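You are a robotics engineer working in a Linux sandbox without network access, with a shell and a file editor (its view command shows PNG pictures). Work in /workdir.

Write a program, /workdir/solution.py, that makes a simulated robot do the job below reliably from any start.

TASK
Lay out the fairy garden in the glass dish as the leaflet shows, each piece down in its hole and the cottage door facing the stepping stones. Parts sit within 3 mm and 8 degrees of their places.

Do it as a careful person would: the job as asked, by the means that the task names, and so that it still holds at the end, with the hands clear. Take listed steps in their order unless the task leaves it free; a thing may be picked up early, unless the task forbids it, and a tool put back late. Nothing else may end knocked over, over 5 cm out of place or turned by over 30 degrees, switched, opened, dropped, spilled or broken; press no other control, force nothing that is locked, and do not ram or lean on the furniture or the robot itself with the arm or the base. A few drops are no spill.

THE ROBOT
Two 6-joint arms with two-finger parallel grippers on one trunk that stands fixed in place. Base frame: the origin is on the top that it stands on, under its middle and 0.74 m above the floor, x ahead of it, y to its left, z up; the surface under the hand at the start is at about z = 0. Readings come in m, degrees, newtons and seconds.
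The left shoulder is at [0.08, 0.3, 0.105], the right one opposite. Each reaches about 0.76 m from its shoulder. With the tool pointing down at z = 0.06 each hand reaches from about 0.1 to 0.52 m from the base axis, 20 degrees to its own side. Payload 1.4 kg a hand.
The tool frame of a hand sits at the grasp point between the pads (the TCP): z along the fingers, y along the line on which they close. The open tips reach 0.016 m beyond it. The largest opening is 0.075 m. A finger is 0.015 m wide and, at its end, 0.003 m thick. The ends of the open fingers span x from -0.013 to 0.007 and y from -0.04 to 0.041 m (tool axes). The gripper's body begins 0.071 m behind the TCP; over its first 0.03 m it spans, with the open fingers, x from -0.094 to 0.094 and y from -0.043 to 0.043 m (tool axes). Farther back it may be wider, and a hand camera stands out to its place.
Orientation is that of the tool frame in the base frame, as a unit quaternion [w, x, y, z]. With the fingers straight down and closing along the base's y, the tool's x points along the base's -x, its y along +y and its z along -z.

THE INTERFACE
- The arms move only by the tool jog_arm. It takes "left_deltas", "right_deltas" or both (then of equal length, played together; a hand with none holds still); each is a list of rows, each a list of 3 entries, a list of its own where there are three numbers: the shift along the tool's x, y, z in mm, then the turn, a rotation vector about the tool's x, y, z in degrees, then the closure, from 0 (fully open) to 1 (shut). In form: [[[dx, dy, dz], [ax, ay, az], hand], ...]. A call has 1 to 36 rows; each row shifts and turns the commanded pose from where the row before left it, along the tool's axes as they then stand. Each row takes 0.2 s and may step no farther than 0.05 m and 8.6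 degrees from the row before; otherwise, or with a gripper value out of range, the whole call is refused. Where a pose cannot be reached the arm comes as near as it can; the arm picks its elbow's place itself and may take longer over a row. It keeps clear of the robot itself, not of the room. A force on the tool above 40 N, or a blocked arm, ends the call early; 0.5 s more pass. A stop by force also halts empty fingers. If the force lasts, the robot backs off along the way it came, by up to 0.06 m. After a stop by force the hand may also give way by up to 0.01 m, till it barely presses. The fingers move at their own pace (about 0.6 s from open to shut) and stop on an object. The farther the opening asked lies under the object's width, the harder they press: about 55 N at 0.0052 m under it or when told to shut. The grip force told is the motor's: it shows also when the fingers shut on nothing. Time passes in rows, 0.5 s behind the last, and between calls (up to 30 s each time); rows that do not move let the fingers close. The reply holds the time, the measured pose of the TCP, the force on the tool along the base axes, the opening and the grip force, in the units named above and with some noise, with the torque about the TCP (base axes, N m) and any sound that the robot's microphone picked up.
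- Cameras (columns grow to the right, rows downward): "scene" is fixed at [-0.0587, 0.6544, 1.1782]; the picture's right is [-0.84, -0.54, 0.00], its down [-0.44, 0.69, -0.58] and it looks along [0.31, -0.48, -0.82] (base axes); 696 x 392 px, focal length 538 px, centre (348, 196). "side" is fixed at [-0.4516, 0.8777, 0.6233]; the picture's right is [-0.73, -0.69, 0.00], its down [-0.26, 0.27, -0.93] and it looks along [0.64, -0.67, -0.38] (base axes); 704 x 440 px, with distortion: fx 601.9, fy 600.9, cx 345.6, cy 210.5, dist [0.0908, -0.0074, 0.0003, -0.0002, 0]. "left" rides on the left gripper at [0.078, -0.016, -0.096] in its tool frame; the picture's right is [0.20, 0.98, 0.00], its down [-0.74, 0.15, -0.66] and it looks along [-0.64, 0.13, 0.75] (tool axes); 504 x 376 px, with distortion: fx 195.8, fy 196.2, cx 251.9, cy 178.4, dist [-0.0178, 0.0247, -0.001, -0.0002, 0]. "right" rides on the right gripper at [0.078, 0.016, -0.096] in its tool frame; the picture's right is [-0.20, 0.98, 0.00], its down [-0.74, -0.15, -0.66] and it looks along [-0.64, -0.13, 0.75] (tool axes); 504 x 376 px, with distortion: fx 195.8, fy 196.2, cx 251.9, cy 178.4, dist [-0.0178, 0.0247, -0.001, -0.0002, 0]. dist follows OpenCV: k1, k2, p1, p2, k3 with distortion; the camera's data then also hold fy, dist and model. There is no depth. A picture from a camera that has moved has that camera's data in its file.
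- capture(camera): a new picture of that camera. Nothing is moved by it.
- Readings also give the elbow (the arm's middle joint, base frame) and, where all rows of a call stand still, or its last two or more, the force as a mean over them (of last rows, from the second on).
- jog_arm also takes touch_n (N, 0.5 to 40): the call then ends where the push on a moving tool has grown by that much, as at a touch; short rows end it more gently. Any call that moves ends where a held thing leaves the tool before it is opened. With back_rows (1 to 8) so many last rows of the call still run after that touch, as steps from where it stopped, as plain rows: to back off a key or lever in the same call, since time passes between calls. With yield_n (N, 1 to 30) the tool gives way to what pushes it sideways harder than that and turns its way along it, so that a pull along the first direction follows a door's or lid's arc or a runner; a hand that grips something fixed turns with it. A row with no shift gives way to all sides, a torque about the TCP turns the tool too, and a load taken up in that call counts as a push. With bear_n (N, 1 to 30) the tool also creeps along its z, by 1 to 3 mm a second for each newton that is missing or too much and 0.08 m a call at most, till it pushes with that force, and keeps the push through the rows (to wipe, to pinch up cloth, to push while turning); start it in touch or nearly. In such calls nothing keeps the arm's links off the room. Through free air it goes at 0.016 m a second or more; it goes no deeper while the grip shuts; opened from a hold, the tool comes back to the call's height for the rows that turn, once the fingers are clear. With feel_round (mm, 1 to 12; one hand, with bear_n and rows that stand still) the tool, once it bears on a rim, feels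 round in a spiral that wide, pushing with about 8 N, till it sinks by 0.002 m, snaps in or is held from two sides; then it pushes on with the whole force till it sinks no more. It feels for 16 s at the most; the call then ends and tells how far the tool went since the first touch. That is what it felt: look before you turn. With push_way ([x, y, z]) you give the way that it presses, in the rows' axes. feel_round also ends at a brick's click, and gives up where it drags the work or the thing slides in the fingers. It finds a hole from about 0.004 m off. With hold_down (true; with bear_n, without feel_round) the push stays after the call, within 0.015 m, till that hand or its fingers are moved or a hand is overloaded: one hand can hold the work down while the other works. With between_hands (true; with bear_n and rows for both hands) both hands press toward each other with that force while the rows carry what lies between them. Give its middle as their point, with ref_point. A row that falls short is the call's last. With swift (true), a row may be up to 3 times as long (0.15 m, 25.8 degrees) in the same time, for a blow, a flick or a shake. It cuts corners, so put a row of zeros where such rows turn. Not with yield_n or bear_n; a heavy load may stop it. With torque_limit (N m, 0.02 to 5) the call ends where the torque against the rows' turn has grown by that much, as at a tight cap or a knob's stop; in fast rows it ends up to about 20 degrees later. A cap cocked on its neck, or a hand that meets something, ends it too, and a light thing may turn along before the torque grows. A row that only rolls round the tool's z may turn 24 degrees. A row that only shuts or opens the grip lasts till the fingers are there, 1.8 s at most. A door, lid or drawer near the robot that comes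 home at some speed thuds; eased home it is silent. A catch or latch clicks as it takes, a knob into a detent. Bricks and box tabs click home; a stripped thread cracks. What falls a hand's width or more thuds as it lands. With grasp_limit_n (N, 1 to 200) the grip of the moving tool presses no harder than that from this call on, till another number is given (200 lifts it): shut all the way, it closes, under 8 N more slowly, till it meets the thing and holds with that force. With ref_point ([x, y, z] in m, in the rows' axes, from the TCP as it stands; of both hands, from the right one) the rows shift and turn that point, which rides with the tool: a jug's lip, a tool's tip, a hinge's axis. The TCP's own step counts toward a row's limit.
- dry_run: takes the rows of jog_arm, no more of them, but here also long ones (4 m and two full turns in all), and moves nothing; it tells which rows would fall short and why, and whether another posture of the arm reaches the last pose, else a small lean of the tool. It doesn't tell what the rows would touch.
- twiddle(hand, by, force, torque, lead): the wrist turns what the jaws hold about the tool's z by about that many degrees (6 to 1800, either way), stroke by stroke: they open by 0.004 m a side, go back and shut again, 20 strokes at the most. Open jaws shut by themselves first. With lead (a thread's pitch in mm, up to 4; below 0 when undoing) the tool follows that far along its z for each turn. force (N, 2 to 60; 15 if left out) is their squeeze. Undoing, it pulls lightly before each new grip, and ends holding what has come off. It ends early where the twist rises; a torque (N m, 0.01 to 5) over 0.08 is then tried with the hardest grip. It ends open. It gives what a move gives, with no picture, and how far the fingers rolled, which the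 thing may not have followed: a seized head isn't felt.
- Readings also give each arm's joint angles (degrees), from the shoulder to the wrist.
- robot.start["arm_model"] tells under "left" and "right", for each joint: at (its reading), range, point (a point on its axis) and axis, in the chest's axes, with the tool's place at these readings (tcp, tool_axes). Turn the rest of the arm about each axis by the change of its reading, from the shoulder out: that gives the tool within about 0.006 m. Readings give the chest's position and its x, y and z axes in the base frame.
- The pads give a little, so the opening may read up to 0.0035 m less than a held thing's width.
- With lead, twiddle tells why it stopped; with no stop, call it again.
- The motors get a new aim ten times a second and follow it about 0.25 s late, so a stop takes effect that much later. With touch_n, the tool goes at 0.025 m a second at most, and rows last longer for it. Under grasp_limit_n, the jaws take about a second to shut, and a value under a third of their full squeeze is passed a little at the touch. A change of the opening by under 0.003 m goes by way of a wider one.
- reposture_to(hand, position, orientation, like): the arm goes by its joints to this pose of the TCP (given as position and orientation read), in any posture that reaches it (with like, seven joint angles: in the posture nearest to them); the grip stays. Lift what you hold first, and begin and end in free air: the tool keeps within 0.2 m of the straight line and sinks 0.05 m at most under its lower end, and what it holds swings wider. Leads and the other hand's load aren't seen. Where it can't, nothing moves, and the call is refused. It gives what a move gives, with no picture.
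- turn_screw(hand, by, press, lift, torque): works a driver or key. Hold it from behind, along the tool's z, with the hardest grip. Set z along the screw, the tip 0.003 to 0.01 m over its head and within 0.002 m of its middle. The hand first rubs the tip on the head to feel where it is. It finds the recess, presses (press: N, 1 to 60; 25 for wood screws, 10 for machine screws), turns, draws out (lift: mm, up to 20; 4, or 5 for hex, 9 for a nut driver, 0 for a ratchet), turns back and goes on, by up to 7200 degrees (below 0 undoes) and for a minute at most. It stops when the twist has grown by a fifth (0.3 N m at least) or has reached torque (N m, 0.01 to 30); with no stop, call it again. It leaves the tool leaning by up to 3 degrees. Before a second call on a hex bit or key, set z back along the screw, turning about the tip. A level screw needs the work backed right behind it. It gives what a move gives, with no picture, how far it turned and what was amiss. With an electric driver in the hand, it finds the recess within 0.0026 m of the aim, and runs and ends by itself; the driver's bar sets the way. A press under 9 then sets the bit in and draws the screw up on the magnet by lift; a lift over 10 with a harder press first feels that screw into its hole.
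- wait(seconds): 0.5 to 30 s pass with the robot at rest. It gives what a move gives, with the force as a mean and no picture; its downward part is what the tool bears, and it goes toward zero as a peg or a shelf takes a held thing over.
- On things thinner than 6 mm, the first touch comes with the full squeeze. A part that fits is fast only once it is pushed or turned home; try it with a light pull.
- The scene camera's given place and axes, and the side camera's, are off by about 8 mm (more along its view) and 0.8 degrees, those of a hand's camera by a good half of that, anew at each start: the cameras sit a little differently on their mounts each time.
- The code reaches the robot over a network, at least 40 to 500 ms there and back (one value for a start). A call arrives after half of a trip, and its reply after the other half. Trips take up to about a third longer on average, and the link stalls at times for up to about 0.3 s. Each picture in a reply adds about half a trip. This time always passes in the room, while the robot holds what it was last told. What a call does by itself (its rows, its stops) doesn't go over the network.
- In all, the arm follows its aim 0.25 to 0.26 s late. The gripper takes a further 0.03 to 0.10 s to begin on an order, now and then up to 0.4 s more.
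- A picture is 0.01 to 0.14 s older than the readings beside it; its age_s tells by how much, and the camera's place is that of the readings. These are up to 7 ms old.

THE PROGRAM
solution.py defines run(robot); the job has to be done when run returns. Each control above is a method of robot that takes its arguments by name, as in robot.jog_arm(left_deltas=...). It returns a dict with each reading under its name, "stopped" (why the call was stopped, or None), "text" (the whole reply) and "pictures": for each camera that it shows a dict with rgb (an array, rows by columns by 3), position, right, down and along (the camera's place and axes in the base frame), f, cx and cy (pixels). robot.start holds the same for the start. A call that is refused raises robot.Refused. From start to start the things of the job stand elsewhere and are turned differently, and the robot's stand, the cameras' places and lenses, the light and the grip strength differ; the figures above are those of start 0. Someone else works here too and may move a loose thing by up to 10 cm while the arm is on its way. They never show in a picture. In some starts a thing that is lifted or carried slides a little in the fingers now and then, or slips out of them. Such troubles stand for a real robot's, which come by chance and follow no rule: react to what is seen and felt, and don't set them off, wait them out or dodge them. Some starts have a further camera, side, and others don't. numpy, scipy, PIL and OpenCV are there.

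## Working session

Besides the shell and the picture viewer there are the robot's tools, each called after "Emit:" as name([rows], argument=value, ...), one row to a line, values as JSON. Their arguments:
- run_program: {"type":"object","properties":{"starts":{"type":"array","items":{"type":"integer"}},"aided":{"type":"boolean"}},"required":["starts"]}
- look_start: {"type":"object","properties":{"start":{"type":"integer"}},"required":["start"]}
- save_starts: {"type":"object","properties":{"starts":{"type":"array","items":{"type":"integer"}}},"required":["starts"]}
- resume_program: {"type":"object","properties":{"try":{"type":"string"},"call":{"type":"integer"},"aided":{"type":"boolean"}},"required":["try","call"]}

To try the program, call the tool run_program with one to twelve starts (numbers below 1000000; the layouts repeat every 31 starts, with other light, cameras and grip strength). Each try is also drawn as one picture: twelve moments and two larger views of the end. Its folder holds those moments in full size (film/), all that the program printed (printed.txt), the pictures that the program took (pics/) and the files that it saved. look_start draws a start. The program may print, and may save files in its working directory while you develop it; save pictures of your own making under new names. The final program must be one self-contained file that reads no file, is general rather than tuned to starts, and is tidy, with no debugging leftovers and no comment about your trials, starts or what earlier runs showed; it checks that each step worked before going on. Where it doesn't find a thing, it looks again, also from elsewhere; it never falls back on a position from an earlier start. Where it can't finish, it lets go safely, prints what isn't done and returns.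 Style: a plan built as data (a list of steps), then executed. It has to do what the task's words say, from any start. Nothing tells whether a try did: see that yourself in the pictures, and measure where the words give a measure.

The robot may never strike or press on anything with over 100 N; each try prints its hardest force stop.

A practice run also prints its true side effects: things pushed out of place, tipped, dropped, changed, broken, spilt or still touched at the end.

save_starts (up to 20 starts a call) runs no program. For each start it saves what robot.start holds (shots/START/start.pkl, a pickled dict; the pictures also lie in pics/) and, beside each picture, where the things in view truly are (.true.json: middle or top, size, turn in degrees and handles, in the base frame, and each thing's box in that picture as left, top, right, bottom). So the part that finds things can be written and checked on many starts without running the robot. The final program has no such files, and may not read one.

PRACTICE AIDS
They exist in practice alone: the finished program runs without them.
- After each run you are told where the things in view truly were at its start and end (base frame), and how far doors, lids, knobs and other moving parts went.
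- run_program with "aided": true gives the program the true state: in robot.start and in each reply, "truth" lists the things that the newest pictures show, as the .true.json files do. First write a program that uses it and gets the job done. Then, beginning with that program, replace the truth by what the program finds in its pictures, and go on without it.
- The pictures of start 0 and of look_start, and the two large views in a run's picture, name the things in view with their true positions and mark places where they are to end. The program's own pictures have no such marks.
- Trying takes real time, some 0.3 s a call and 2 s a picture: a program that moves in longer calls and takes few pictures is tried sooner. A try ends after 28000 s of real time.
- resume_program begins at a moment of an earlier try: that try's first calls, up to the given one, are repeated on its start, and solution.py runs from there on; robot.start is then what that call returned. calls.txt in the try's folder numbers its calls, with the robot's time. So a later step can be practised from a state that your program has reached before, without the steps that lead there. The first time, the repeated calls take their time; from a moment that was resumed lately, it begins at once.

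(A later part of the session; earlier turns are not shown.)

```bash
cd /workdir && dev/lg 033_start32 450 530 'regained|hover|verify|DRY' 150 | head -24; dev/lg 033_start44 365 400 'regained|hover|verify' 150 | head -24;  grep "ROUTE chim" runs/033_start44/out.txt
```

```text
451 sight moss 0.69 [0 0 0 0 0.1 0] | err [4.4 4.6 0] tilt 0/0 foot 0
453 sight moss 0.64 [0 0 0 0 0 0] | err [4.4 4.6 0] tilt 0/0 foot 0
459 down 0 [-0.4 0 0 -2.5 -0.4 3.1] | err [4.4 4.6 0] tilt 0/0 foot 0
464 down 1 [0.1 0 0.2 1.4 2.7 -0.6] | err [4.4 4.6 0] tilt 0/0 foot 0
466 held 34.60 [0 0.1 0 -1.4 0 1.4] | err [3.5 5.5 0] tilt 0/0 foot 0
Setback: the moss can't be set down the way it is held.
470 watch [49.9 nan] [0 -0.9 0 -1.5 0.1 -0.9] | err [4.7 4.0 1.5] tilt 1/2 foot 02
473 watch [44.9 nan] [0.1 -1.3 0 -0.4 0 -0.3] | err [4.1 3.8 1.5] tilt 2/1 foot 009
476 landed 0 -0.4 of 0 [-1.8 0.8 -0.1 -3.9 -5.8 -0.8] [-3.1 -2.3 2.8] | err [4.6 4.2 0.7] tilt 2/0 foot 0
481 ROUTE moss left cost 22.3 tilt 40 width 36 moss [59.6 63.4 36.8 42.9 -2.1 -0.6]
485 sight moss 0.67 [0 0 0.2 0.3 0.5 0] | err [2.6 2.0 0] tilt 0/0 foot 0
487 sight moss 0.65 [0 0 -0.1 0 0.3 0] | err [2.6 2.3 0] tilt 0/0 foot 0
489 down 0 [0.3 -0.1 -0.1 -0.4 1.0 3.7] | err [2.6 2.3 0] tilt 0/0 foot 0
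494 down 1 [0 0.3 0.4 -1.1 1.2 0.3] | err [2.6 2.3 0] tilt 0/0 foot 0
496 held 34.50 [0 0.6 0 3.9 0 1.7] | err [2.2 2.4 0] tilt 0/0 foot 0
500 watch [50.3 65.8] [0 -0.6 0 -0.8 0.1 -0.4] | err [0.4 0.5 1.1] tilt 0/1 foot 079
502 watch [29.0 60.9] [0.1 -0.7 0 0.1 0 0.1] | err [1.2 -0.2 0.4] tilt 1/1 foot 056
506 landed 0 9.8 of 10.0 [0.3 0.6 -0.1 -2.0 -1.6 -0.2] [-1.9 1.8 9.2] | err [0.7 1.4 0.3] tilt 1/1 foot 04
513 ROUTE fence left cost 0.1 tilt 0 width 52 left fence [-58.6 16.9 104.0 62.8 -0.4 49.7]
516 sight fence 0.47 [-0.1 0 0 -0.1 -0.1 0] | err [1.5 0.7 -0.5] tilt 0/0 foot 011
518 sight fence 0.50 [-0.1 0 0 0 0 0] | err [1.5 0.7 -0.4] tilt 0/0 foot 011
520 down 0 [0.2 0.1 0 2.0 0.1 -0.3] | err [1.5 0.7 -0.4] tilt 0/0 foot 011
522 held 51.00 [0 0.2 0 0.5 0 0.3] | err [1.9 1.2 -0.4] tilt 0/1 foot 011
526 watch [50.4 75.1] [0 -0.4 0.2 -0.3 0.1 -0.3] | err [-0.4 1.0 0.3] tilt 1/1 foot 084
365 DRY 35 left hand would fall short: row 9, 10, 11, 12, 13, 14, 15, 16, 17, 18, 19, 20, 21, 22, 23, 24, 25, 26, 27, 28, 29, 30, 31, 32, 33, 34, 35 (
366 DRY 35 left hand would fall short: row 9, 10, 11, 12, 13, 14, 15, 16, 17, 18, 19, 20, 21, 22, 23, 24, 25, 26, 27, 28, 29, 30, 31, 32, 33, 34, 35 (
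367 DRY 35 left hand would fall short: row 9, 10, 11, 12, 13, 14, 15, 16, 17, 18, 19, 20, 21, 22, 23, 24, 25, 26, 27, 28, 29, 30, 31, 32, 33, 34, 35 (
368 DRY 35 left hand would fall short: row 9, 10, 11, 12, 13, 14, 15, 16, 17, 18, 19, 20, 21, 22, 23, 24, 25, 26, 27, 28, 29, 30, 31, 32, 33, 34, 35 (
369 DRY 35 left hand would fall short: row 9, 10, 11, 12, 13, 14, 15, 16, 17, 18, 19, 20, 21, 22, 23, 24, 25, 26, 27, 28, 29, 30, 31, 32, 33, 34, 35 (
370 DRY 35 left hand would fall short: row 9, 10, 11, 12, 13, 14, 15, 16, 17, 18, 19, 20, 21, 22, 23, 24, 25, 26, 27, 28, 29, 30, 31, 32, 33, 34, 35 (
371 DRY 35 left hand would fall short: row 9, 10, 11, 12, 13, 14, 15, 16, 17, 18, 19, 20, 21, 22, 23, 24, 25, 26, 27, 28, 29, 30, 31, 32, 33, 34, 35 (
372 DRY 35 left hand would fall short: row 9, 10, 11, 12, 13, 14, 15, 16, 17, 18, 19, 20, 21, 22, 23, 24, 25, 26, 27, 28, 29, 30, 31, 32, 33, 34, 35 (
373 DRY 35 left hand would fall short: row 9, 10, 11, 12, 13, 14, 15, 16, 17, 18, 19, 20, 21, 22, 23, 24, 25, 26, 27, 28, 29, 30, 31, 32, 33, 34, 35 (
374 DRY 35 left hand would fall short: row 9, 10, 11, 12, 13, 14, 15, 16, 17, 18, 19, 20, 21, 22, 23, 24, 25, 26, 27, 28, 29, 30, 31, 32, 33, 34, 35 (
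375 DRY 35 left hand would fall short: row 9, 10, 11, 12, 13, 14, 15, 16, 17, 18, 19, 20, 21, 22, 23, 24, 25, 26, 27, 28, 29, 30, 31, 32, 33, 34, 35 (
376 DRY 35 left hand would fall short: row 9, 10, 11, 12, 13, 14, 15, 16, 17, 18, 19, 20, 21, 22, 23, 24, 25, 26, 27, 28, 29, 30, 31, 32, 33, 34, 35 (
377 DRY 35 left hand would fall short: row 9, 10, 11, 12, 13, 14, 15, 16, 17, 18, 19, 20, 21, 22, 23, 24, 25, 26, 27, 28, 29, 30, 31, 32, 33, 34, 35 (
378 DRY 35 left hand would fall short: row 9, 10, 11, 12, 13, 14, 15, 16, 17, 18, 19, 20, 21, 22, 23, 24, 25, 26, 27, 28, 29, 30, 31, 32, 33, 34, 35 (
379 DRY 35 left hand would fall short: row 9, 10, 11, 12, 13, 14, 15, 16, 17, 18, 19, 20, 21, 22, 23, 24, 25, 26, 27, 28, 29, 30, 31, 32, 33, 34, 35 (
380 DRY 35 left hand would fall short: row 9, 10, 11, 12, 13, 14, 15, 16, 17, 18, 19, 20, 21, 22, 23, 24, 25, 26, 27, 28, 29, 30, 31, 32, 33, 34, 35 (
381 DRY 35 left hand would fall short: row 9, 10, 11, 12, 13, 14, 15, 16, 17, 18, 19, 20, 21, 22, 23, 24, 25, 26, 27, 28, 29, 30, 31, 32, 33, 34, 35 (
382 DRY 35 left hand would fall short: row 9, 10, 11, 12, 13, 14, 15, 16, 17, 18, 19, 20, 21, 22, 23, 24, 25, 26, 27, 28, 29, 30, 31, 32, 33, 34, 35 (
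383 DRY 20 right hand would fall short: row 10, 11, 12, 13, 14, 15, 16 (row 10: the arm would meet the robot's body; short by 035 m and 5.0 degrees; a
384 DRY 20 right hand would fall short: row 9, 10, 11, 12, 13, 14, 15, 16 (row 9: the arm would meet the robot's body; short by 01 m and 1.0 degrees; 
385 DRY 20 right hand would fall short: row 10, 11, 12, 13, 14, 15, 16 (row 10: the arm would meet the robot's body; short by 013 m and 3.0 degrees; a
386 DRY 20 right hand would fall short: row 9, 10, 11, 12, 13, 14, 15, 16 (row 9: the arm would meet the robot's body; short by 009 m and 1.0 degrees;
386 ROUTE chimney left cost 20.3 tilt 40 width 14 roof peg [-121.5 -22.7 151.8 20.9 -26.4 -37.3]
Setback: the left hand finds no free way.
386 ROUTE chimney left cost 20.3 tilt 40 width 14 roof peg [-121.5  -22.7  151.8   20.9  -26.4  -37.3]
406 ROUTE chimney left cost 12.9 tilt 10 width 14 roof peg [-122.6  -12.4  141.9   48.4  -10.0  110.9]
```

```bash
cd /workdir; ls; ls src dev; wc -l src/*.py; ls runs | tail -15
```

```text
dev
pics
runs
shots
solution.py
src
start0
tmp
dev:
__pycache__
at.py
ba.py
ba2.py
ba3.py
base.py
build.py
cal.py
cal2.py
ck.py
core.py
cov.py
cov2.py
cov3.py
cu.py
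devtail.py
dims.py
door.py
dr.py
dr2.py
ds.py
dump.py
e1.py
e2.py
e3.py
e4.py
e5.py
ed.py
edge.py
feas.py
fing.py
fr.py
fr2.py
g10.py
g5.py
g6.py
g7.py
g8.py
g9.py
geo.py
hist.py
jj.py
k0.py
kc.py
kc2.py
kc3.py
kin.py
lay.py
ld.py
lg
ln.py
mc.py
mc2.py
mcr
mont.py
mv.py
nm.py
o1.py
o2.py
o3.py
of.py
one.py
pb.py
pb10.py
pb11.py
pb2.py
pb3.py
pb4.py
pb5.py
pb6.py
pb7.py
pb8.py
pb9.py
pf.py
pf2.py
pf3.py
pf4.py
pr.py
pr2.py
pr3.py
prb.py
q1.py
q2.py
q3.py
q4.py
q5.py
q6.py
rec.py
rp.py
sc.py
sm.py
smoke.py
sv.py
sv2.py
t1.py
t2.py
t3.py
top.py
truth.py
vis.py
w1.py
wt.py
wy.py
wy2.py
wy3.py
wy4.py

src:
p1_geometry.py
p2_shapes.py
p2b_kit.py
p3_vision.py
p4_belief.py
p5_world.py
p6_hand.py
p7_routes.py
p8_gardener.py
p9_plan.py
   163 src/p1_geometry.py
   168 src/p2_shapes.py
   110 src/p2b_kit.py
   238 src/p3_vision.py
   115 src/p4_belief.py
   392 src/p5_world.py
   415 src/p6_hand.py
   161 src/p7_routes.py
   407 src/p8_gardener.py
    36 src/p9_plan.py
  2205 total
033_start29
033_start32
033_start37
033_start44
033_start48
033_start50
033_start53
033_start54
033_start57
033_start59
033_start61
033_start67
034_start59
035_start29
035_start54
```

```bash
cd /workdir; cat src/p1*.py src/p2.py 2>/dev/null | head -400
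```

```text
"""Lay out the fairy garden in the glass dish, step by step as the leaflet shows.

The hand cameras find every thing by matching a solid model of it. One Kalman filter holds
the places of the things together with the errors of the arms and cameras, so each picture
also calibrates the robot. PLAN, at the end of the file, lists the steps.
"""
import itertools
from collections import namedtuple
from functools import cached_property, lru_cache

import cv2
import numpy as np
from scipy.linalg import block_diag
from scipy.spatial import ConvexHull
from scipy.spatial.transform import Rotation

MM = 0.001
DEG = np.pi / 180
X, Y, Z = range(3)
UP = np.array([0.0, 0.0, 1.0])


# ----------------------------------------------------------------------------- geometry
# Poses are 4x4 matrices; most helpers also take stacks of them. A small change of a pose
# is six numbers: a turn about its own origin, then a shift, both in its parent's axes.

def shift(offset):
    offset = np.asarray(offset, float)
    pose = np.zeros(offset.shape[:-1] + (4, 4)) + np.eye(4)
    pose[..., :3, 3] = offset
    return pose


def turn(axis, angle):
    angle = np.asarray(angle, float)
    i, j = (axis + 1) % 3, (axis + 2) % 3
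    pose = np.zeros(angle.shape + (4, 4)) + np.eye(4)
    pose[..., i, i] = pose[..., j, j] = np.cos(angle)
    pose[..., j, i] = np.sin(angle)
    pose[..., i, j] = -pose[..., j, i]
    return pose


def origin(pose):
    return pose[..., :3, 3]


def raised(pose, height, line=UP):
    return shift(np.multiply.outer(height, line)) @ pose


def inverse(pose):
    result = np.zeros_like(pose)
    result[..., :3, :3] = np.swapaxes(pose[..., :3, :3], -1, -2)
    result[..., :3, 3] = -np.einsum("...ji,...j->...i", pose[..., :3, :3], origin(pose))
    result[..., 3, 3] = 1
    return result


def apply(pose, points):
    """Points (n x 3) of a pose's frame, in its parent's frame."""
    return points @ np.swapaxes(pose[..., :3, :3], -1, -2) + origin(pose)[..., None, :]


def nudged(pose, step):
    step = np.asarray(step, float)
    result = shift(origin(pose) + step[..., 3:])
    result[..., :3, :3] = Rotation.from_rotvec(step[..., :3]).as_matrix() @ pose[..., :3, :3]
    return result


def change(start, end):
    """The step that nudges one pose into another."""
    rotation = Rotation.from_matrix(end[..., :3, :3] @ np.swapaxes(start[..., :3, :3], -1, -2))
    return np.concatenate([rotation.as_rotvec(), origin(end) - origin(start)], -1)


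def near(pose, other, distance, angle):
    step = change(pose, other)
    return (length(step[..., 3:]) < distance) & (length(step[..., :3]) < angle)


def adjoint(pose):
    rotation = pose[:3, :3]
    x, y, z = origin(pose)
    result = np.zeros((6, 6))
    result[:3, :3] = result[3:, 3:] = rotation
    result[3:, :3] = np.array([[0, -z, y], [z, 0, -x], [-y, x, 0]]) @ rotation
    return result


def length(vector):
    return np.sqrt(np.square(vector).sum(-1))


def unit(vector):
    return vector / np.maximum(length(vector), 1e-12)[..., None]


def spread(tilt, yaw, across, height):
    """Standard deviations of a pose, from degrees and millimetres."""
    return np.array([tilt * DEG, tilt * DEG, yaw * DEG, across * MM, across * MM, height * MM])


def grid(*axes):
    """Every combination of the given values, one to a row."""
    return np.stack(np.meshgrid(*axes, indexing="ij"), -1).reshape(-1, len(axes)).astype(float)


# --------------------------------------------------------------------------- kinematics

SHOULDER = {"left": np.array([0.06, 0.3, 0.105]), "right": np.array([0.06, -0.3, 0.105])}
JOINT_AXES = (Z, Y, Y, Y, X, Z)
JOINT_STEPS = shift([(0, 0, 0), (0.02, 0, 0), (0, 0, 0.264), (-0.06, 0, 0.245), (0, 0, 0.074), (0, 0, 0)])
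WRIST_TO_TOOL = np.array([0.044, 0, 0.1663])
JOINT_LOW = np.array([-148, -88, 24, -88, -88, -118]) * DEG
JOINT_HIGH = np.array([148, 118, 175, 88, 88, 118]) * DEG
LINK_MASSES = np.array([0, 1.3, 1.0, 0.45, 0.4, 0.7])
LINK_CENTRES = shift([(0, 0, 0), (0, 0, 0.13), (-0.05, 0, 0.12), (-0.04, 0, 0.06), (0, 0, 0.01), (0.015, 0, 0.08)])


def link_poses(joints):
    """Poses of the six links and of the tool, from the shoulder."""
    poses, pose = [], np.eye(4)
    for k, axis in enumerate(JOINT_AXES):
        pose = pose @ JOINT_STEPS[k] @ turn(axis, joints[..., k])
        poses.append(pose)
    return poses + [pose @ shift(WRIST_TO_TOOL)]


def joint_angles(tool):
    """Joint angles for a tool pose given from the shoulder. Where it is too far, the elbow is just past its limit."""
    wrist = origin(tool) - tool[..., :3, :3] @ WRIST_TO_TOOL
    swing = np.arctan2(wrist[..., Y], wrist[..., X])
    local = turn(Z, -swing) @ tool
    lean = -np.arcsin(np.clip(local[..., Y, Z], -1, 1))
    pitch = np.arctan2(local[..., X, Z], local[..., Z, Z]) % (2 * np.pi)
    rest = turn(X, -lean) @ turn(Y, -pitch) @ local
    roll = np.arctan2(rest[..., Y, X], rest[..., X, X])
    out = length(wrist[..., :2]) - 0.02 - 0.074 * np.sin(pitch)
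    up = wrist[..., Z] - 0.074 * np.cos(pitch)
    upper, fore = 0.264, np.hypot(0.245, 0.06)
    cosine = (out ** 2 + up ** 2 - upper ** 2 - fore ** 2) / (2 * upper * fore)
    bend = np.arccos(np.clip(cosine, -1, np.cos(10 * DEG)))
    lift = np.arctan2(out, up) - np.arctan2(fore * np.sin(bend), upper + fore * np.cos(bend))
    elbow = bend + np.arctan2(0.06, 0.245)
    return np.stack([swing, lift, elbow, pitch - lift - elbow, lean, roll], -1)


def gravity_torques(joints):
    links = link_poses(joints)
    torques, mass, moment = [], 0.0, 0.0
    for k in reversed(range(6)):
        mass += LINK_MASSES[k]
        moment = moment + LINK_MASSES[k] * origin(links[k] @ LINK_CENTRES[k])
        lever, axis = moment - mass * origin(links[k]), links[k][..., :3, JOINT_AXES[k]]
        torques.append(9.8 * (lever[..., X] * axis[..., Y] - lever[..., Y] * axis[..., X]))
    return np.stack(torques[::-1], -1)


def joint_room(joints):
    """How far the tightest joint is from its limit; negative where out of reach."""
    return np.minimum(joints - JOINT_LOW, JOINT_HIGH - joints).min(-1)
```

```bash
cd /workdir; cat src/p2b_kit.py src/p5_world.py
```

```text
# ------------------------------------------------------------------------------ the kit

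SOIL = 50
# The dish's holes: x, y, depth, and the radius or the two half sides. The cottage is at +y.
HOLES = {
    "pond": (78, -25, 6, 23.35),
    "door stone": (4, 0, 6, 13.35),
    "gate stone": (-3, -40, 6, 13.35),
    "cottage": (0, 50, 8, 23.1, 19.1),
    "right toadstool": (48, 18, 14, 6.1),
    "left toadstool": (-48, 14, 14, 6.1),
    "front toadstool": (-46, -36, 14, 6.1),
    "left fern": (-95, 52, 16, 18.3),
    "right fern": (95, 52, 16, 18.3),
    "moss": (-96, -26, 10, 19.35),
    "left fence": (-62, -75, 10, 27, 3.05),
    "right fence": (58, -75, 10, 27, 3.05),
}
# Seats on other pieces: that piece, the height of the seat on it, and its depth.
MOUNTS = {"cottage top": ("cottage", 33.1, 9), "roof peg": ("roof", 30, 11)}
# The plants: the radius and height of the plug, the profile of the leaves, and their roughness.
PLANTS = {"fern": (17, 30, ((5, 30), (17, 58), (14, 80)), 1.5), "moss": (18.1, 22, ((18.2, 22), (14, 31), (5, 36)), 3)}
HOLDER_SLOTS = shift([(50 * MM, 0, 11 * MM), (85 * MM, 0, 11 * MM)]) @ turn(Z, 90 * DEG)
GLASS_RIM = [Solid(wall) for side in (1, -1)
             for wall in (box(1.5, 92, 0, 56, x=133.5 * side), box(135, 1.5, 0, 56, y=90.5 * side))]


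@lru_cache
def dish_shape(filled=frozenset()):
    mouths = [ring(*size, SOIL, x, y, 24) if len(size) == 1 else rectangle(*size, SOIL, x, y)
              for name, (x, y, _, *size) in HOLES.items() if name not in filled]
    return Shape(Solid(box(135, 92, 0, SOIL), trust=0), Patch(rectangle(131, 88, SOIL), "soil", 0.05, darker=False),
                 *(Patch(mouth, "dark") for mouth in mouths), step=5)


def holder_shape():
    holes = [Patch(ring(7, 20, x, count=16), trust=2) for x in (-75, -30, 15)]
    return Shape(Solid(box(100, 37.5, 0, 20), "wood", trust=0.4), *holes, step=5)


def cottage_shape():
    def on_front(outline, paint):
        return Patch([(x, -18.2, z) for x, z in outline], paint, trust=0.5)
    door = on_front([(-5.6, 8), (5.6, 8), (5.6, 26), (2.5, 30), (-2.5, 30), (-5.6, 26)], "blue")
    windows = [on_front(rectangle(4.2, 5.2, 0, x, 25.3)[:, :2], "dark") for x in (-14.3, 14.3)]
    return Shape(Solid(box(22.1, 18.05, 0, 42.1), "cream"), Patch(rectangle(12.85, 8.8, 42.1)), door, *windows)


def roof_shape():
    tiles = Solid(np.vstack([rectangle(26.2, 22.5, 9), rectangle(26.1, 7.2, 30)]), "red")
    return Shape(tiles, Solid(box(12, 8, 0, 9), trust=0), Solid(turned((2.85, 30), (2.85, 41))))


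def toadstool_shape(paint):
    cap = turned((5, 28), (9, 29.8), (11.8, 31.7), (12, 34), (11.9, 37.5), (10.8, 41), (8.6, 43.6), (4.5, 45.5))
    return Shape(Solid(cap, paint), Solid(turned((4.9, 0), (4.9, 28)), "pale"))


def fence_shape():
    pickets = [np.vstack([box(3.5, 2, 11, 32.7, x), [(x, 2, 37.2), (x, -2, 37.2)]]) for x in np.arange(-2, 3) * 11.25]
    rails = [Solid(box(26, 2, 0, 11), trust=0.7), Solid(box(25, 1.5, 22.5, 26.5), trust=0.5)]
    return Shape(*rails, *(Solid(picket, "pale") for picket in pickets))


@lru_cache
def plant_shape(name, sunk=0):
    """A plug with its leaves. One that is `sunk` into the soil shows the mouth of its hole round it."""
    radius, height, leaves, rough = PLANTS[name]
    plug = Solid(turned((radius, 0), (radius + 0.2, height)), "dark")
    mouth = [Patch(ring(radius + 1.2, sunk))] if sunk else []
    return Shape(plug, Solid(turned(*leaves), "green", trust=0), *mouth, rough=rough)


def leaflet_shape():
    sheet = [(0, 210, 0), (0, -210, 0), (134, -210, 264), (134, 210, 264)]
    stand = Solid(sheet + [(193, 210, 0), (193, -210, 0)], trust=0)
    return Shape(stand, Patch(sheet, "paper", darker=False), step=12)


# A way to pinch a piece: the height on it, the turn of the jaws' line from its y, the width there,
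# what this grip costs more than the best one, and how far the hand may be pitched about the jaws' line.
Grip = namedtuple("Grip", "height angle width cost pitches", defaults=(0, (-140, 140)))
TOADSTOOL_GRIPS = (Grip(34, 0, 24), Grip(18, 0, 10, 10, (-120, -85)))

# mark: the paint that gives a thing away, and the height and radius of that patch of paint.
# yaws: the turns about its upright that leave it the same; none for a round thing.
# tips: the ways it can have fallen over, as turns about x and y.
Kind = namedtuple("Kind", "shape mark yaws tips grips", defaults=((), ()))
ROLLED = ((0, 90),)
LEANING = ((0, 30), (0, 55), (0, 77))
KINDS = {
    "dish": Kind(dish_shape(), ("soil", SOIL, (131, 88)), (0,)),
    "holder": Kind(holder_shape(), ("wood", 18, (100, 38)), (0,)),
    "leaflet": Kind(leaflet_shape(), ("paper", 0, (210,)), (0,)),
    "pond": Kind(Shape(Solid(turned((21.9, 0), (22, 16.1))), Patch(ring(17.8, 16.1), "blue", darker=False)),
                 ("blue", 16, 18), (), ROLLED, [Grip(14, 0, 44)]),
    "roof": Kind(roof_shape(), ("red", 20, 24), (0, 180), ((32, 0), (126, 0), (0, 90)),
                 [Grip(18, 90, 52), Grip(9, 0, 45, 15)]),
    "fern": Kind(plant_shape("fern"), ("green", 52, 17), (), ROLLED, [Grip(25, 0, 36)]),
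    "moss": Kind(plant_shape("moss"), ("green", 28, 18), (), ROLLED, [Grip(19, 0, 36), Grip(23, 0, 36, 10)]),
    "red toadstool": Kind(toadstool_shape("red"), ("red", 37, 12), (), LEANING, TOADSTOOL_GRIPS),
    "yellow toadstool": Kind(toadstool_shape("yellow"), ("yellow", 37, 12), (), LEANING, TOADSTOOL_GRIPS),
    "cottage": Kind(cottage_shape(), ("cream", 38, 22), (0,), ((90, 0), (-90, 0), (0, 90), (0, -90)),
                    [Grip(30, 0, 36), Grip(30, 90, 44)]),
    "chimney": Kind(Shape(Solid(turned((7.1, 0), (7.1, 19.7)), "terracotta"), Patch(ring(3.4, 19.7, count=16))),
                    ("terracotta", 13, 8), (), ROLLED, [Grip(14, 0, 14)]),
    "stone": Kind(Shape(Solid(turned((11.9, 0), (11.95, 15)), "pale")), ("light", 15, 12), (), ROLLED,
                  [Grip(13.5, 0, 24)]),
    "fence": Kind(fence_shape(), ("light", 24, 20), (0, 180), ((90, 0),), [Grip(26, 90, 52), Grip(28, 0, 4, 10)]),
}
# ----------------------------------------------------------------------------- the world

CELL = 4 * MM
TABLE = np.stack(np.meshgrid(np.arange(-0.08, 0.72, CELL), np.arange(-0.8, 1.02, CELL), [0], indexing="ij"), -1)[:, :, 0]
IN_REACH = (TABLE[..., X] > -0.03) & (length(abs(TABLE[..., :2]) - SHOULDER["left"][:2]) < 0.72)
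# Scores of a fit: under MISSING a thing is not there, from FOUND on it is, and from SURE on beyond doubt.
MISSING, FOUND, SURE = 0.12, 0.25, 0.42
IN_SLOT = spread(0.5, 1.2, 0.8, 0.2)
Verdict = namedtuple("Verdict", "score evidence pose")


class Thing(Frame):
    """A thing on the table. It is `known` while its place is, and has a `seat` once it is set into its hole."""

    def __init__(self, belief, name):
        super().__init__(belief, None, np.eye(4), np.zeros(6))
        self.name, self.kind, self.shape = name, KINDS[name], KINDS[name].shape
        self.known, self.ever_seen, self.seat = False, False, None
        self.false_leads, self.vain_searches = [], 0

    @property
    def centre(self):
        return self.centre_at(self.pose)

    def centre_at(self, pose):
        return apply(pose, self.shape.centre[None])[0]

    @property
    def tilt(self):
        return np.arccos(np.clip(self.pose[Z, Z], -1, 1))

    @property
    def held(self):
        return isinstance(self.parent, Tool)

    @property
    def home(self):
        """Whether it stands straight and all the way down in its seat."""
        if not (self.known and self.seat):
            return False
        miss = change(self.seat.local, self.local) / min(self.shape.rough, 1.5)
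        return (length(miss[:2]) < 6 * DEG and (abs(miss[Z]) < 7 * DEG or not self.kind.yaws)
                and length(miss[3:5]) < 4 * MM and miss[5] < min(0.5 * self.seat.depth, 5 * MM))

    @property
    def freedom(self):
        """How far it may have shifted between two looks, in its parent's axes."""
        spin, lean = bool(self.kind.yaws), 8 / self.shape.rough
        if self.held:
            return np.array([0.4 * lean * DEG, lean * DEG, 3 * DEG * spin, 3 * MM, 0.3 * MM, 4 * MM])
        if self.seat:
            return spread(lean, 3 * spin, 1.5, 3)
        if self.parent:
            return spread(0, 0, 3, 0)
        if self.tilt > 2 * DEG or self.pose[Z, 3] > 0.03:
            return spread(8, 8, 5, 1.5)
        return spread(0, spin * 0.2 / self.shape.radius, 5, 0)

    def gap(self, points):
        """About how far each point lies outside the thing."""
        local = apply(inverse(self.pose), points)
        return np.min([(local @ solid.planes[:, :3].T + solid.planes[:, 3]).max(1) for solid in self.shape.solids], 0)

    def slack(self, pose):
        """How far a resting pose that was guessed from a mosaic may be off."""
        across = 4 + 40 * self.shape.radius
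        if pose[Z, 3] > 0.04:
            return spread(8, 10, across, 4)
        if pose[Z, Z] < 0.99:
            return spread(8, 10, across, 1)
        return spread(0.05, 7 if self.kind.yaws else 0, across, 0.1)

    def misses_at(self, pose):
        """How often it was sought in vain at that pose."""
        return sum(length(self.centre_at(pose) - lead) < 0.015 for lead in self.false_leads)

    def call_in_question(self):
        self.known = False
        self.false_leads.append(self.centre)

    def put(self, pose, deviations, parent=None, seat=None):
        self.parent, self.local, self.seat = parent, pose, seat
        self.known = self.ever_seen = True
        if self.name in PLANTS:
            self.shape = plant_shape(self.name, seat.depth / MM if seat else 0)
        self.loosen(deviations, keep=0)


class World:
    """All that the robot knows of the table, and how it learns more from pictures."""

    def __init__(self, names):
        self.belief = Belief()
        self.dish, self.holder = Thing(self.belief, "dish"), Thing(self.belief, "holder")
        self.leaflets = [Thing(self.belief, "leaflet") for _ in range(2)]
        self.pieces = [Thing(self.belief, name) for name in sorted(names, key=list(KINDS).index)]
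        self.things = [self.dish, self.holder, *self.leaflets, *self.pieces]
        self.clutter = np.zeros(TABLE.shape[:2], bool)
        self.table_end = 0.34  # how far to the left the table is known to go

    def others(self, thing):
        return [other for other in self.things if other.known and other is not thing]

    def riders(self, piece):
        """The pieces that sit on a piece, from the bottom up."""
        return [rider for other in self.pieces if other.parent is piece for rider in (other, *self.riders(other))]

    def blockers(self, picture, thing, pose):
        """The things that may hide a thing at that pose."""
        sight = thing.centre_at(pose) - picture.eye
        hiding = []
        for other in self.others(thing):
            offset = other.centre - picture.eye
            aside = offset - sight * np.clip(offset @ sight / (sight @ sight), 0, 1)
            if length(aside) < other.shape.radius + thing.shape.radius:
                hiding.append((other.shape, other.pose))
        return hiding

    def support(self, points, thing):
        """Height of the surface on which a piece would stand at these points."""
        height = np.zeros(points.shape[:-1])
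        for base in (self.holder, self.dish):
            if base.known and thing in self.pieces:
                size = base.shape.corners.max(0)
                height[(abs(apply(inverse(base.pose), points))[..., :2] < size[:2]).all(-1)] = size[Z]
        return height

    def observe(self, picture, thing, still=False, weight=1.0):
        """Look for a thing about where it is believed to be, and learn from it if it shows.

        Unless it is taken to be `still`, a shifted pose competes with the believed one.
        Returns the score of the fit, or None if the thing is out of sight.
        """
        picture.refresh()
        if thing is self.dish:
            thing.shape = dish_shape(frozenset(piece.seat.name for piece in self.pieces if piece.seat))
        jacobian, doubt = self.belief.relation(thing, picture.camera)
        loose = jacobian[:, thing.slots] * thing.freedom
        wide = doubt + loose @ loose.T
        blockers = self.blockers(picture, thing, thing.pose)
        fit = picture.match(thing.shape, thing.pose, doubt, blockers)
        if fit is None or fit.shown < (0.06 if thing is self.dish else 0.25):
            return None
        if not still and fit.shown > 0.25:
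            other = picture.match(thing.shape, thing.pose, wide, blockers)
            fit = other if other and other.evidence > 1.12 * fit.evidence else fit
        if fit.score >= FOUND:
            # A held piece always shows the same side, so the error of its apparent size does not average out.
            information, pull = (weight * part for part in tempered(fit, picture, thing.shape, 1.2 if thing.held else 0.25))
            shifted = surprise(doubt, information, pull) > surprise(wide, information, pull) + 4
            if shifted and (weight < 1 or not still): log("    shifted", thing.name, surprise(doubt, information, pull) - surprise(wide, information, pull), weight, change(thing.pose, fit.pose) / spread(1, 1, 1, 1))  # DEV
            if shifted and not still:
                thing.loosen(thing.freedom)
            if not shifted or weight == 1:
                self.belief.correct(jacobian, information, pull)
                if thing.name == "cottage":
                    self.check_facing(picture, thing, blockers)
        return fit.score

    def feel(self, piece, base, excess):
        """Learn from a touch that a held piece is that much lower than believed over its base."""
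        information = np.diag([0, 0, 0, 0, 0, (0.8 * MM) ** -2])
        self.belief.correct(self.belief.relation(piece, base)[0], information, -excess * information[5])

    def review(self, picture, centre, skip):
        """Take the pieces round a point as landmarks; those that are plainly gone are no longer known."""
        for piece in self.pieces:
            if piece.known and piece not in skip and length(piece.centre - centre) < 0.13:
                score = self.observe(picture, piece, still=True, weight=0.3)
                if score is not None and score < MISSING and not piece.seat and self.share(picture, piece, piece.pose) > 0.9:
                    log("    gone", piece.name, score, versus(piece))  # DEV
                    piece.known = False

    @staticmethod
    def check_facing(picture, cottage, blockers):
        """Turn the cottage round in the belief, if a picture shows wall in place of its door or a door on its back."""
        door = subset(cottage.shape.spots, cottage.shape.spots.paint == PAINT_INDEX["blue"])
        for angle in (0, np.pi):
            pose = cottage.pose @ turn(Z, angle)
            points = apply(pose, door.point)
            head_on = unit(picture.eye - points[0]) @ pose[:3, :3] @ door.face[0]
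            if head_on * picture.scale(points[0]) > 280 and picture.sees(points, blockers).mean() > 0.7:
                blue, cream = (picture.sample(picture.paint(paint), picture.project(points)).mean()
                               for paint in ("blue", "cream"))
                if blue > 25 if angle else blue < 5 and cream > 40:
                    log("    flipped", blue, cream)  # DEV
                    cottage.local = cottage.local @ turn(Z, np.pi)
                return

    def share(self, picture, thing, pose):
        """How much of a thing at that pose is in a picture's sight."""
        points = apply(pose, thing.shape.spots.point[::3])
        return picture.sees(points, self.blockers(picture, thing, pose)).mean() if picture.sees(points).any() else 0.0

    def views(self, pictures, thing, pose):
        """The pictures that should show a thing at that pose, the best first."""
        rated = []
        for picture in pictures:
            size = picture.scale(origin(pose))
            share = self.share(picture, thing, pose) if size * thing.shape.radius > 5 and size > 280 else 0
            rated += [(size * share ** 2, picture)] * int(share > 0.35)
        return [picture for _, picture in sorted(rated, key=lambda pair: -pair[0])]

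    @staticmethod
    def mosaic(pictures, paint, heights):
        """A map of the table: how much of a paint the pictures show at these heights."""
        points = (TABLE + np.multiply.outer(heights, UP)).astype(np.float32)
        total, weights = 0.0, 0.02
        for picture in pictures:
            pixels = picture.project(points)
            weight = picture.sample(picture.clear, pixels) * np.minimum(picture.scale(points) / 600, 1) ** 3
            total = total + weight * picture.sample(picture.paint(paint), pixels) / 100
            weights = weights + weight
        return (total / weights).astype(np.float32)

    def guesses(self, pictures, thing, rest):
        """Where a mosaic suggests the thing, resting that way: a list of poses for each spot."""
        paint, height, size = thing.kind.mark
        rest = raised(rest, -apply(rest, thing.shape.corners)[:, Z].min())
        mark = apply(rest, UP[None] * height * MM)[0]
        floor = self.support(TABLE, thing)
        mosaic = self.mosaic(pictures, paint, floor + mark[Z])
        for other in self.others(thing):
            if other.name == "leaflet" or other.kind.mark[0] == paint:
                cv2.fillConvexPoly(mosaic, cv2.convexHull(cell_of(apply(other.pose, other.shape.corners))[:, ::-1].copy()), 0)
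        if np.isscalar(size):
            inner, outer = (cv2.GaussianBlur(mosaic, (0, 0), k * size * MM / CELL) for k in (0.55, 1.3))
            merit, facing = inner - outer, 0 * mosaic
            yaws = np.arange(0, 360, 20) if rest[Z, Z] < 0.99 else np.arange(0, 360 / len(thing.kind.yaws), 18) if thing.kind.yaws else [0]
        else:
            angles = np.arange(-90, 90, 5) if len(size) == 2 else np.arange(-20, 21, 4)
            merits = np.array([cv2.filter2D(mosaic, -1, stencil(size, angle), borderType=cv2.BORDER_CONSTANT) for angle in angles])
            merit, facing, yaws = merits.max(0), angles[merits.argmax(0)], [0, 180][:len(size)]
        merit = merit / (1 + 8 * self.astray(thing, TABLE))
        peaks = np.argwhere((merit == cv2.dilate(merit, np.ones((7, 7)))) & (merit > max(0.03, 0.3 * merit[IN_REACH].max())) & IN_REACH)
        peaks = sorted(map(tuple, peaks), key=lambda peak: -merit[peak])[:10 if paint == "light" else 5]
        return [shift(TABLE[peak] + floor[peak] * UP) @ turn(Z, (facing[peak] + np.array(yaws)) * DEG)
                @ shift(mark * (-1, -1, 0)) @ rest for peak in peaks]

    def weigh(self, pictures, thing, poses):
        """The best of the poses at one spot, and how well the pictures agree on it."""
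        views = self.views(pictures, thing, poses[0])[:4]
        if not views:
            return Verdict(0.0, 0.0, poses[0])
        blockers = [self.blockers(view, thing, poses[0]) for view in views]
        doubts = [self.belief.relation(view.camera, self.dish if self.dish.known else None, origin(poses[0]))[1] for view in views]
        slack = np.diag(thing.slack(poses[0]) ** 2)

        def promise(pose):
            return sum(max([merit for merit, _ in view.scan(thing.shape, pose, doubt + slack, hiding)], default=0)
                       for view, doubt, hiding in list(zip(views, doubts, blockers))[:2])

        results = []
        for pose in sorted(poses, key=promise)[-3:] if len(poses) > 3 else poses:
            scores, left = [], slack
            for view, doubt, hiding in zip(views, doubts, blockers):
                fit = view.match(thing.shape, pose, doubt + left, hiding)
                scores.append(fit[:2] if fit else (0.0, 0.0))
                if fit and fit.score > FOUND:
                    information, pull = tempered(fit, view, thing.shape)
                    gain = left @ np.linalg.inv(np.eye(6) + information @ (doubt + left))
                    pose, left = nudged(pose, gain @ pull), left - gain @ information @ left
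            results.append(Verdict(*np.mean(sorted(scores)[-3:], 0) * (1 - 0.3 / len(views) ** 2), pose))
        return max(results, key=lambda verdict: verdict.evidence)

    def find(self, pictures, thing, least, fallen):
        """Search the pictures for a thing, wherever it may be."""
        rests = [turn(X, x * DEG) @ turn(Y, y * DEG) for x, y in ((0, 0), *(thing.kind.tips if fallen else ()))]
        found = [self.weigh(pictures, thing, poses) for rest in rests for poses in self.guesses(pictures, thing, rest)]
        found = [verdict._replace(score=verdict.score - self.suspicion(thing, verdict.pose)) for verdict in found]
        found = [verdict for verdict in found if verdict.score >= least
                 and not self.taken(thing, verdict.pose) and self.steady(thing, verdict.pose)]
        log("find", thing.name, [(round(float(s), 2), round(float(e), 2), *(origin(p) * 1000).round().astype(int).tolist(), int(np.arccos(min(p[2, 2], 1)) / DEG)) for s, e, p in sorted(found, key=lambda r: -r[0])[:4]])  # DEV
        if not found:
            return

        # The spot is the likeliest one near where the thing was; a thing mostly stands upright.
        def likelihood(verdict):
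            away = length(thing.centre_at(verdict.pose) - (thing if thing.ever_seen else self.dish).centre)
            return verdict.score - 0.2 * away - 0.05 * (verdict.pose[Z, Z] < 0.9)

        spot = thing.centre_at(max(found, key=likelihood).pose)
        there = [verdict for verdict in found if length(thing.centre_at(verdict.pose) - spot) < 0.03]
        pose = max(there, key=lambda verdict: verdict.evidence * (1.15 if verdict.pose[Z, Z] > 0.999 else 1)).pose
        thing.put(pose, thing.slack(pose))
        self.study(pictures, thing)

    def astray(self, thing, points):
        """How much farther from the dish these points are than a piece of its kit is likely to lie."""
        return np.maximum(length(points - self.dish.centre) - 0.52, 0) * (thing in self.pieces)

    def suspicion(self, thing, pose):
        """What to take off the score of a find. Many pale things pass for a stone, above all for one on its side."""
        return (0.07 * thing.misses_at(pose) + 0.1 * (thing.name == "stone") * (1 + (pose[Z, Z] < 0.9))
                + self.astray(thing, origin(pose)))

    def taken(self, thing, pose):
        """Whether a piece at that pose would run into something else."""
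        centre = thing.centre_at(pose)
        return thing in self.pieces and any(
            length(other.centre - centre) < 0.5 * (other.shape.radius + thing.shape.radius) if other in self.pieces
            else other.gap(centre[None])[0] < (5 * MM if other in self.leaflets else -6 * MM)
            for other in self.others(thing))

    def steady(self, thing, pose):
        """Whether a thing could rest like that, by itself or leaning on another."""
        corners = apply(pose, thing.shape.corners)
        feet = corners[corners[:, Z] < corners[:, Z].min() + 5 * MM, :2].astype(np.float32)
        centre = thing.centre_at(pose)[:2]
        return (cv2.pointPolygonTest(cv2.convexHull(feet / MM), tuple(centre / MM), True) > -1.5
                or any(other.gap(corners).min() < 5 * MM for other in self.others(thing)))

    def study(self, pictures, thing):
        """Learn a thing's pose from pictures in which it stood still; returns the best score."""
        scores = [self.observe(picture, thing, still=True) for picture in self.views(pictures, thing, thing.pose)[:10]]
        return max(filter(None, scores), default=0)

    def find_fence(self, pictures, fence):
        """Look for a fence in the holder's slots."""
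        for slot in HOLDER_SLOTS if self.holder.known else ():
            pose = self.holder.pose @ slot
            if not self.taken(fence, pose) and self.stands_at(pictures, fence, pose, 13 * MM):
                fence.put(slot, IN_SLOT, self.holder)
                self.study(pictures, fence)
                return

    def stands_at(self, pictures, thing, pose, tolerance):
        verdict = self.weigh(pictures, thing, [pose])
        log("    stands", thing.name, verdict.score, (origin(verdict.pose) - origin(pose)) / MM)  # DEV
        return verdict.score >= FOUND and length(origin(verdict.pose) - origin(pose)) < tolerance

    def take_stock(self, pictures, least):
        """Find all that is not known: where it was, else standing, else fallen over."""
        for fallen in (False, True):
            for thing in self.things:
                if thing.known or fallen and not thing.kind.tips:
                    continue
                for picture in pictures:
                    picture.refresh()
                if thing.seat and self.stands_at(pictures, thing, thing.pose, 7 * MM):
                    thing.known = True
                    for picture in self.views(pictures, thing, thing.pose)[:3]:
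                        self.observe(picture, thing)
                elif thing.name == "fence":
                    self.find_fence(pictures, thing)
                if not thing.known:
                    top_heavy = "toadstool" in thing.name
                    self.find(pictures, thing, least, fallen or top_heavy or thing.ever_seen)

    def map_clutter(self, pictures):
        """Note the wooden things that are no part of this job."""
        wood = self.mosaic(pictures, "wood", np.full(TABLE.shape[:2], 22 * MM))
        for thing in self.others(None):
            outline = cv2.convexHull(cell_of(apply(thing.pose, thing.shape.corners))[:, ::-1].copy())
            cv2.fillConvexPoly(wood, outline, 0)
            cv2.polylines(wood, [outline], True, 0, 5)
        solid = cv2.morphologyEx((cv2.GaussianBlur(wood, (0, 0), 2) > 0.35).astype(np.uint8), cv2.MORPH_CLOSE, np.ones((9, 9)))
        self.clutter = cv2.morphologyEx(solid, cv2.MORPH_OPEN, np.ones((7, 7))) > 0


def cell_of(points, cell=CELL):
    return ((points[..., :2] - TABLE[0, 0, :2]) / cell).round().astype(np.int32)


@lru_cache(maxsize=None)
def stencil(size, angle):
    """A filter for a rectangle with these half sides, or for the foot of a sheet that wide."""
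    reach = np.arange(-60, 61) * CELL
    x, y, _ = apply(turn(Z, -angle * DEG), grid(reach, reach, [0])).T.reshape(3, len(reach), -1) / MM
    if len(size) == 2:
        outside = np.maximum(abs(x) - size[0], abs(y) - size[1])
    else:
        outside = np.where(x < 60, np.maximum(-x, abs(y) - size[0]), np.inf)
    inner, border = outside < 0, (outside > 0) & (outside < 30)
    return (inner / inner.sum() - border / border.sum()).astype(np.float32)


def tempered(fit, picture, shape, blur=0.25):
    """A fit's information, less what the model's faults take from it, and a blur (px) of the apparent size."""
    centre = apply(fit.pose, shape.centre[None])[0]
    sight, scale = centre - picture.eye, picture.scale(centre)
    size = shape.radius * scale / shape.rough
    noise = block_diag(np.eye(3) * (0.4 / size) ** 2,
                       np.eye(3) * (0.2 * shape.rough / scale) ** 2 + np.outer(sight, sight) * (blur / size) ** 2)
    shrink = np.linalg.inv(np.eye(6) + fit.information @ noise)
    return shrink @ fit.information, shrink @ fit.pull


def surprise(doubt, information, pull):
    """The negative log likelihood of a measurement under a prior, but for a constant."""
    widening = np.eye(6) + information @ doubt
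    return 0.5 * (np.linalg.slogdet(widening)[1] - pull @ doubt @ np.linalg.solve(widening, pull))
```

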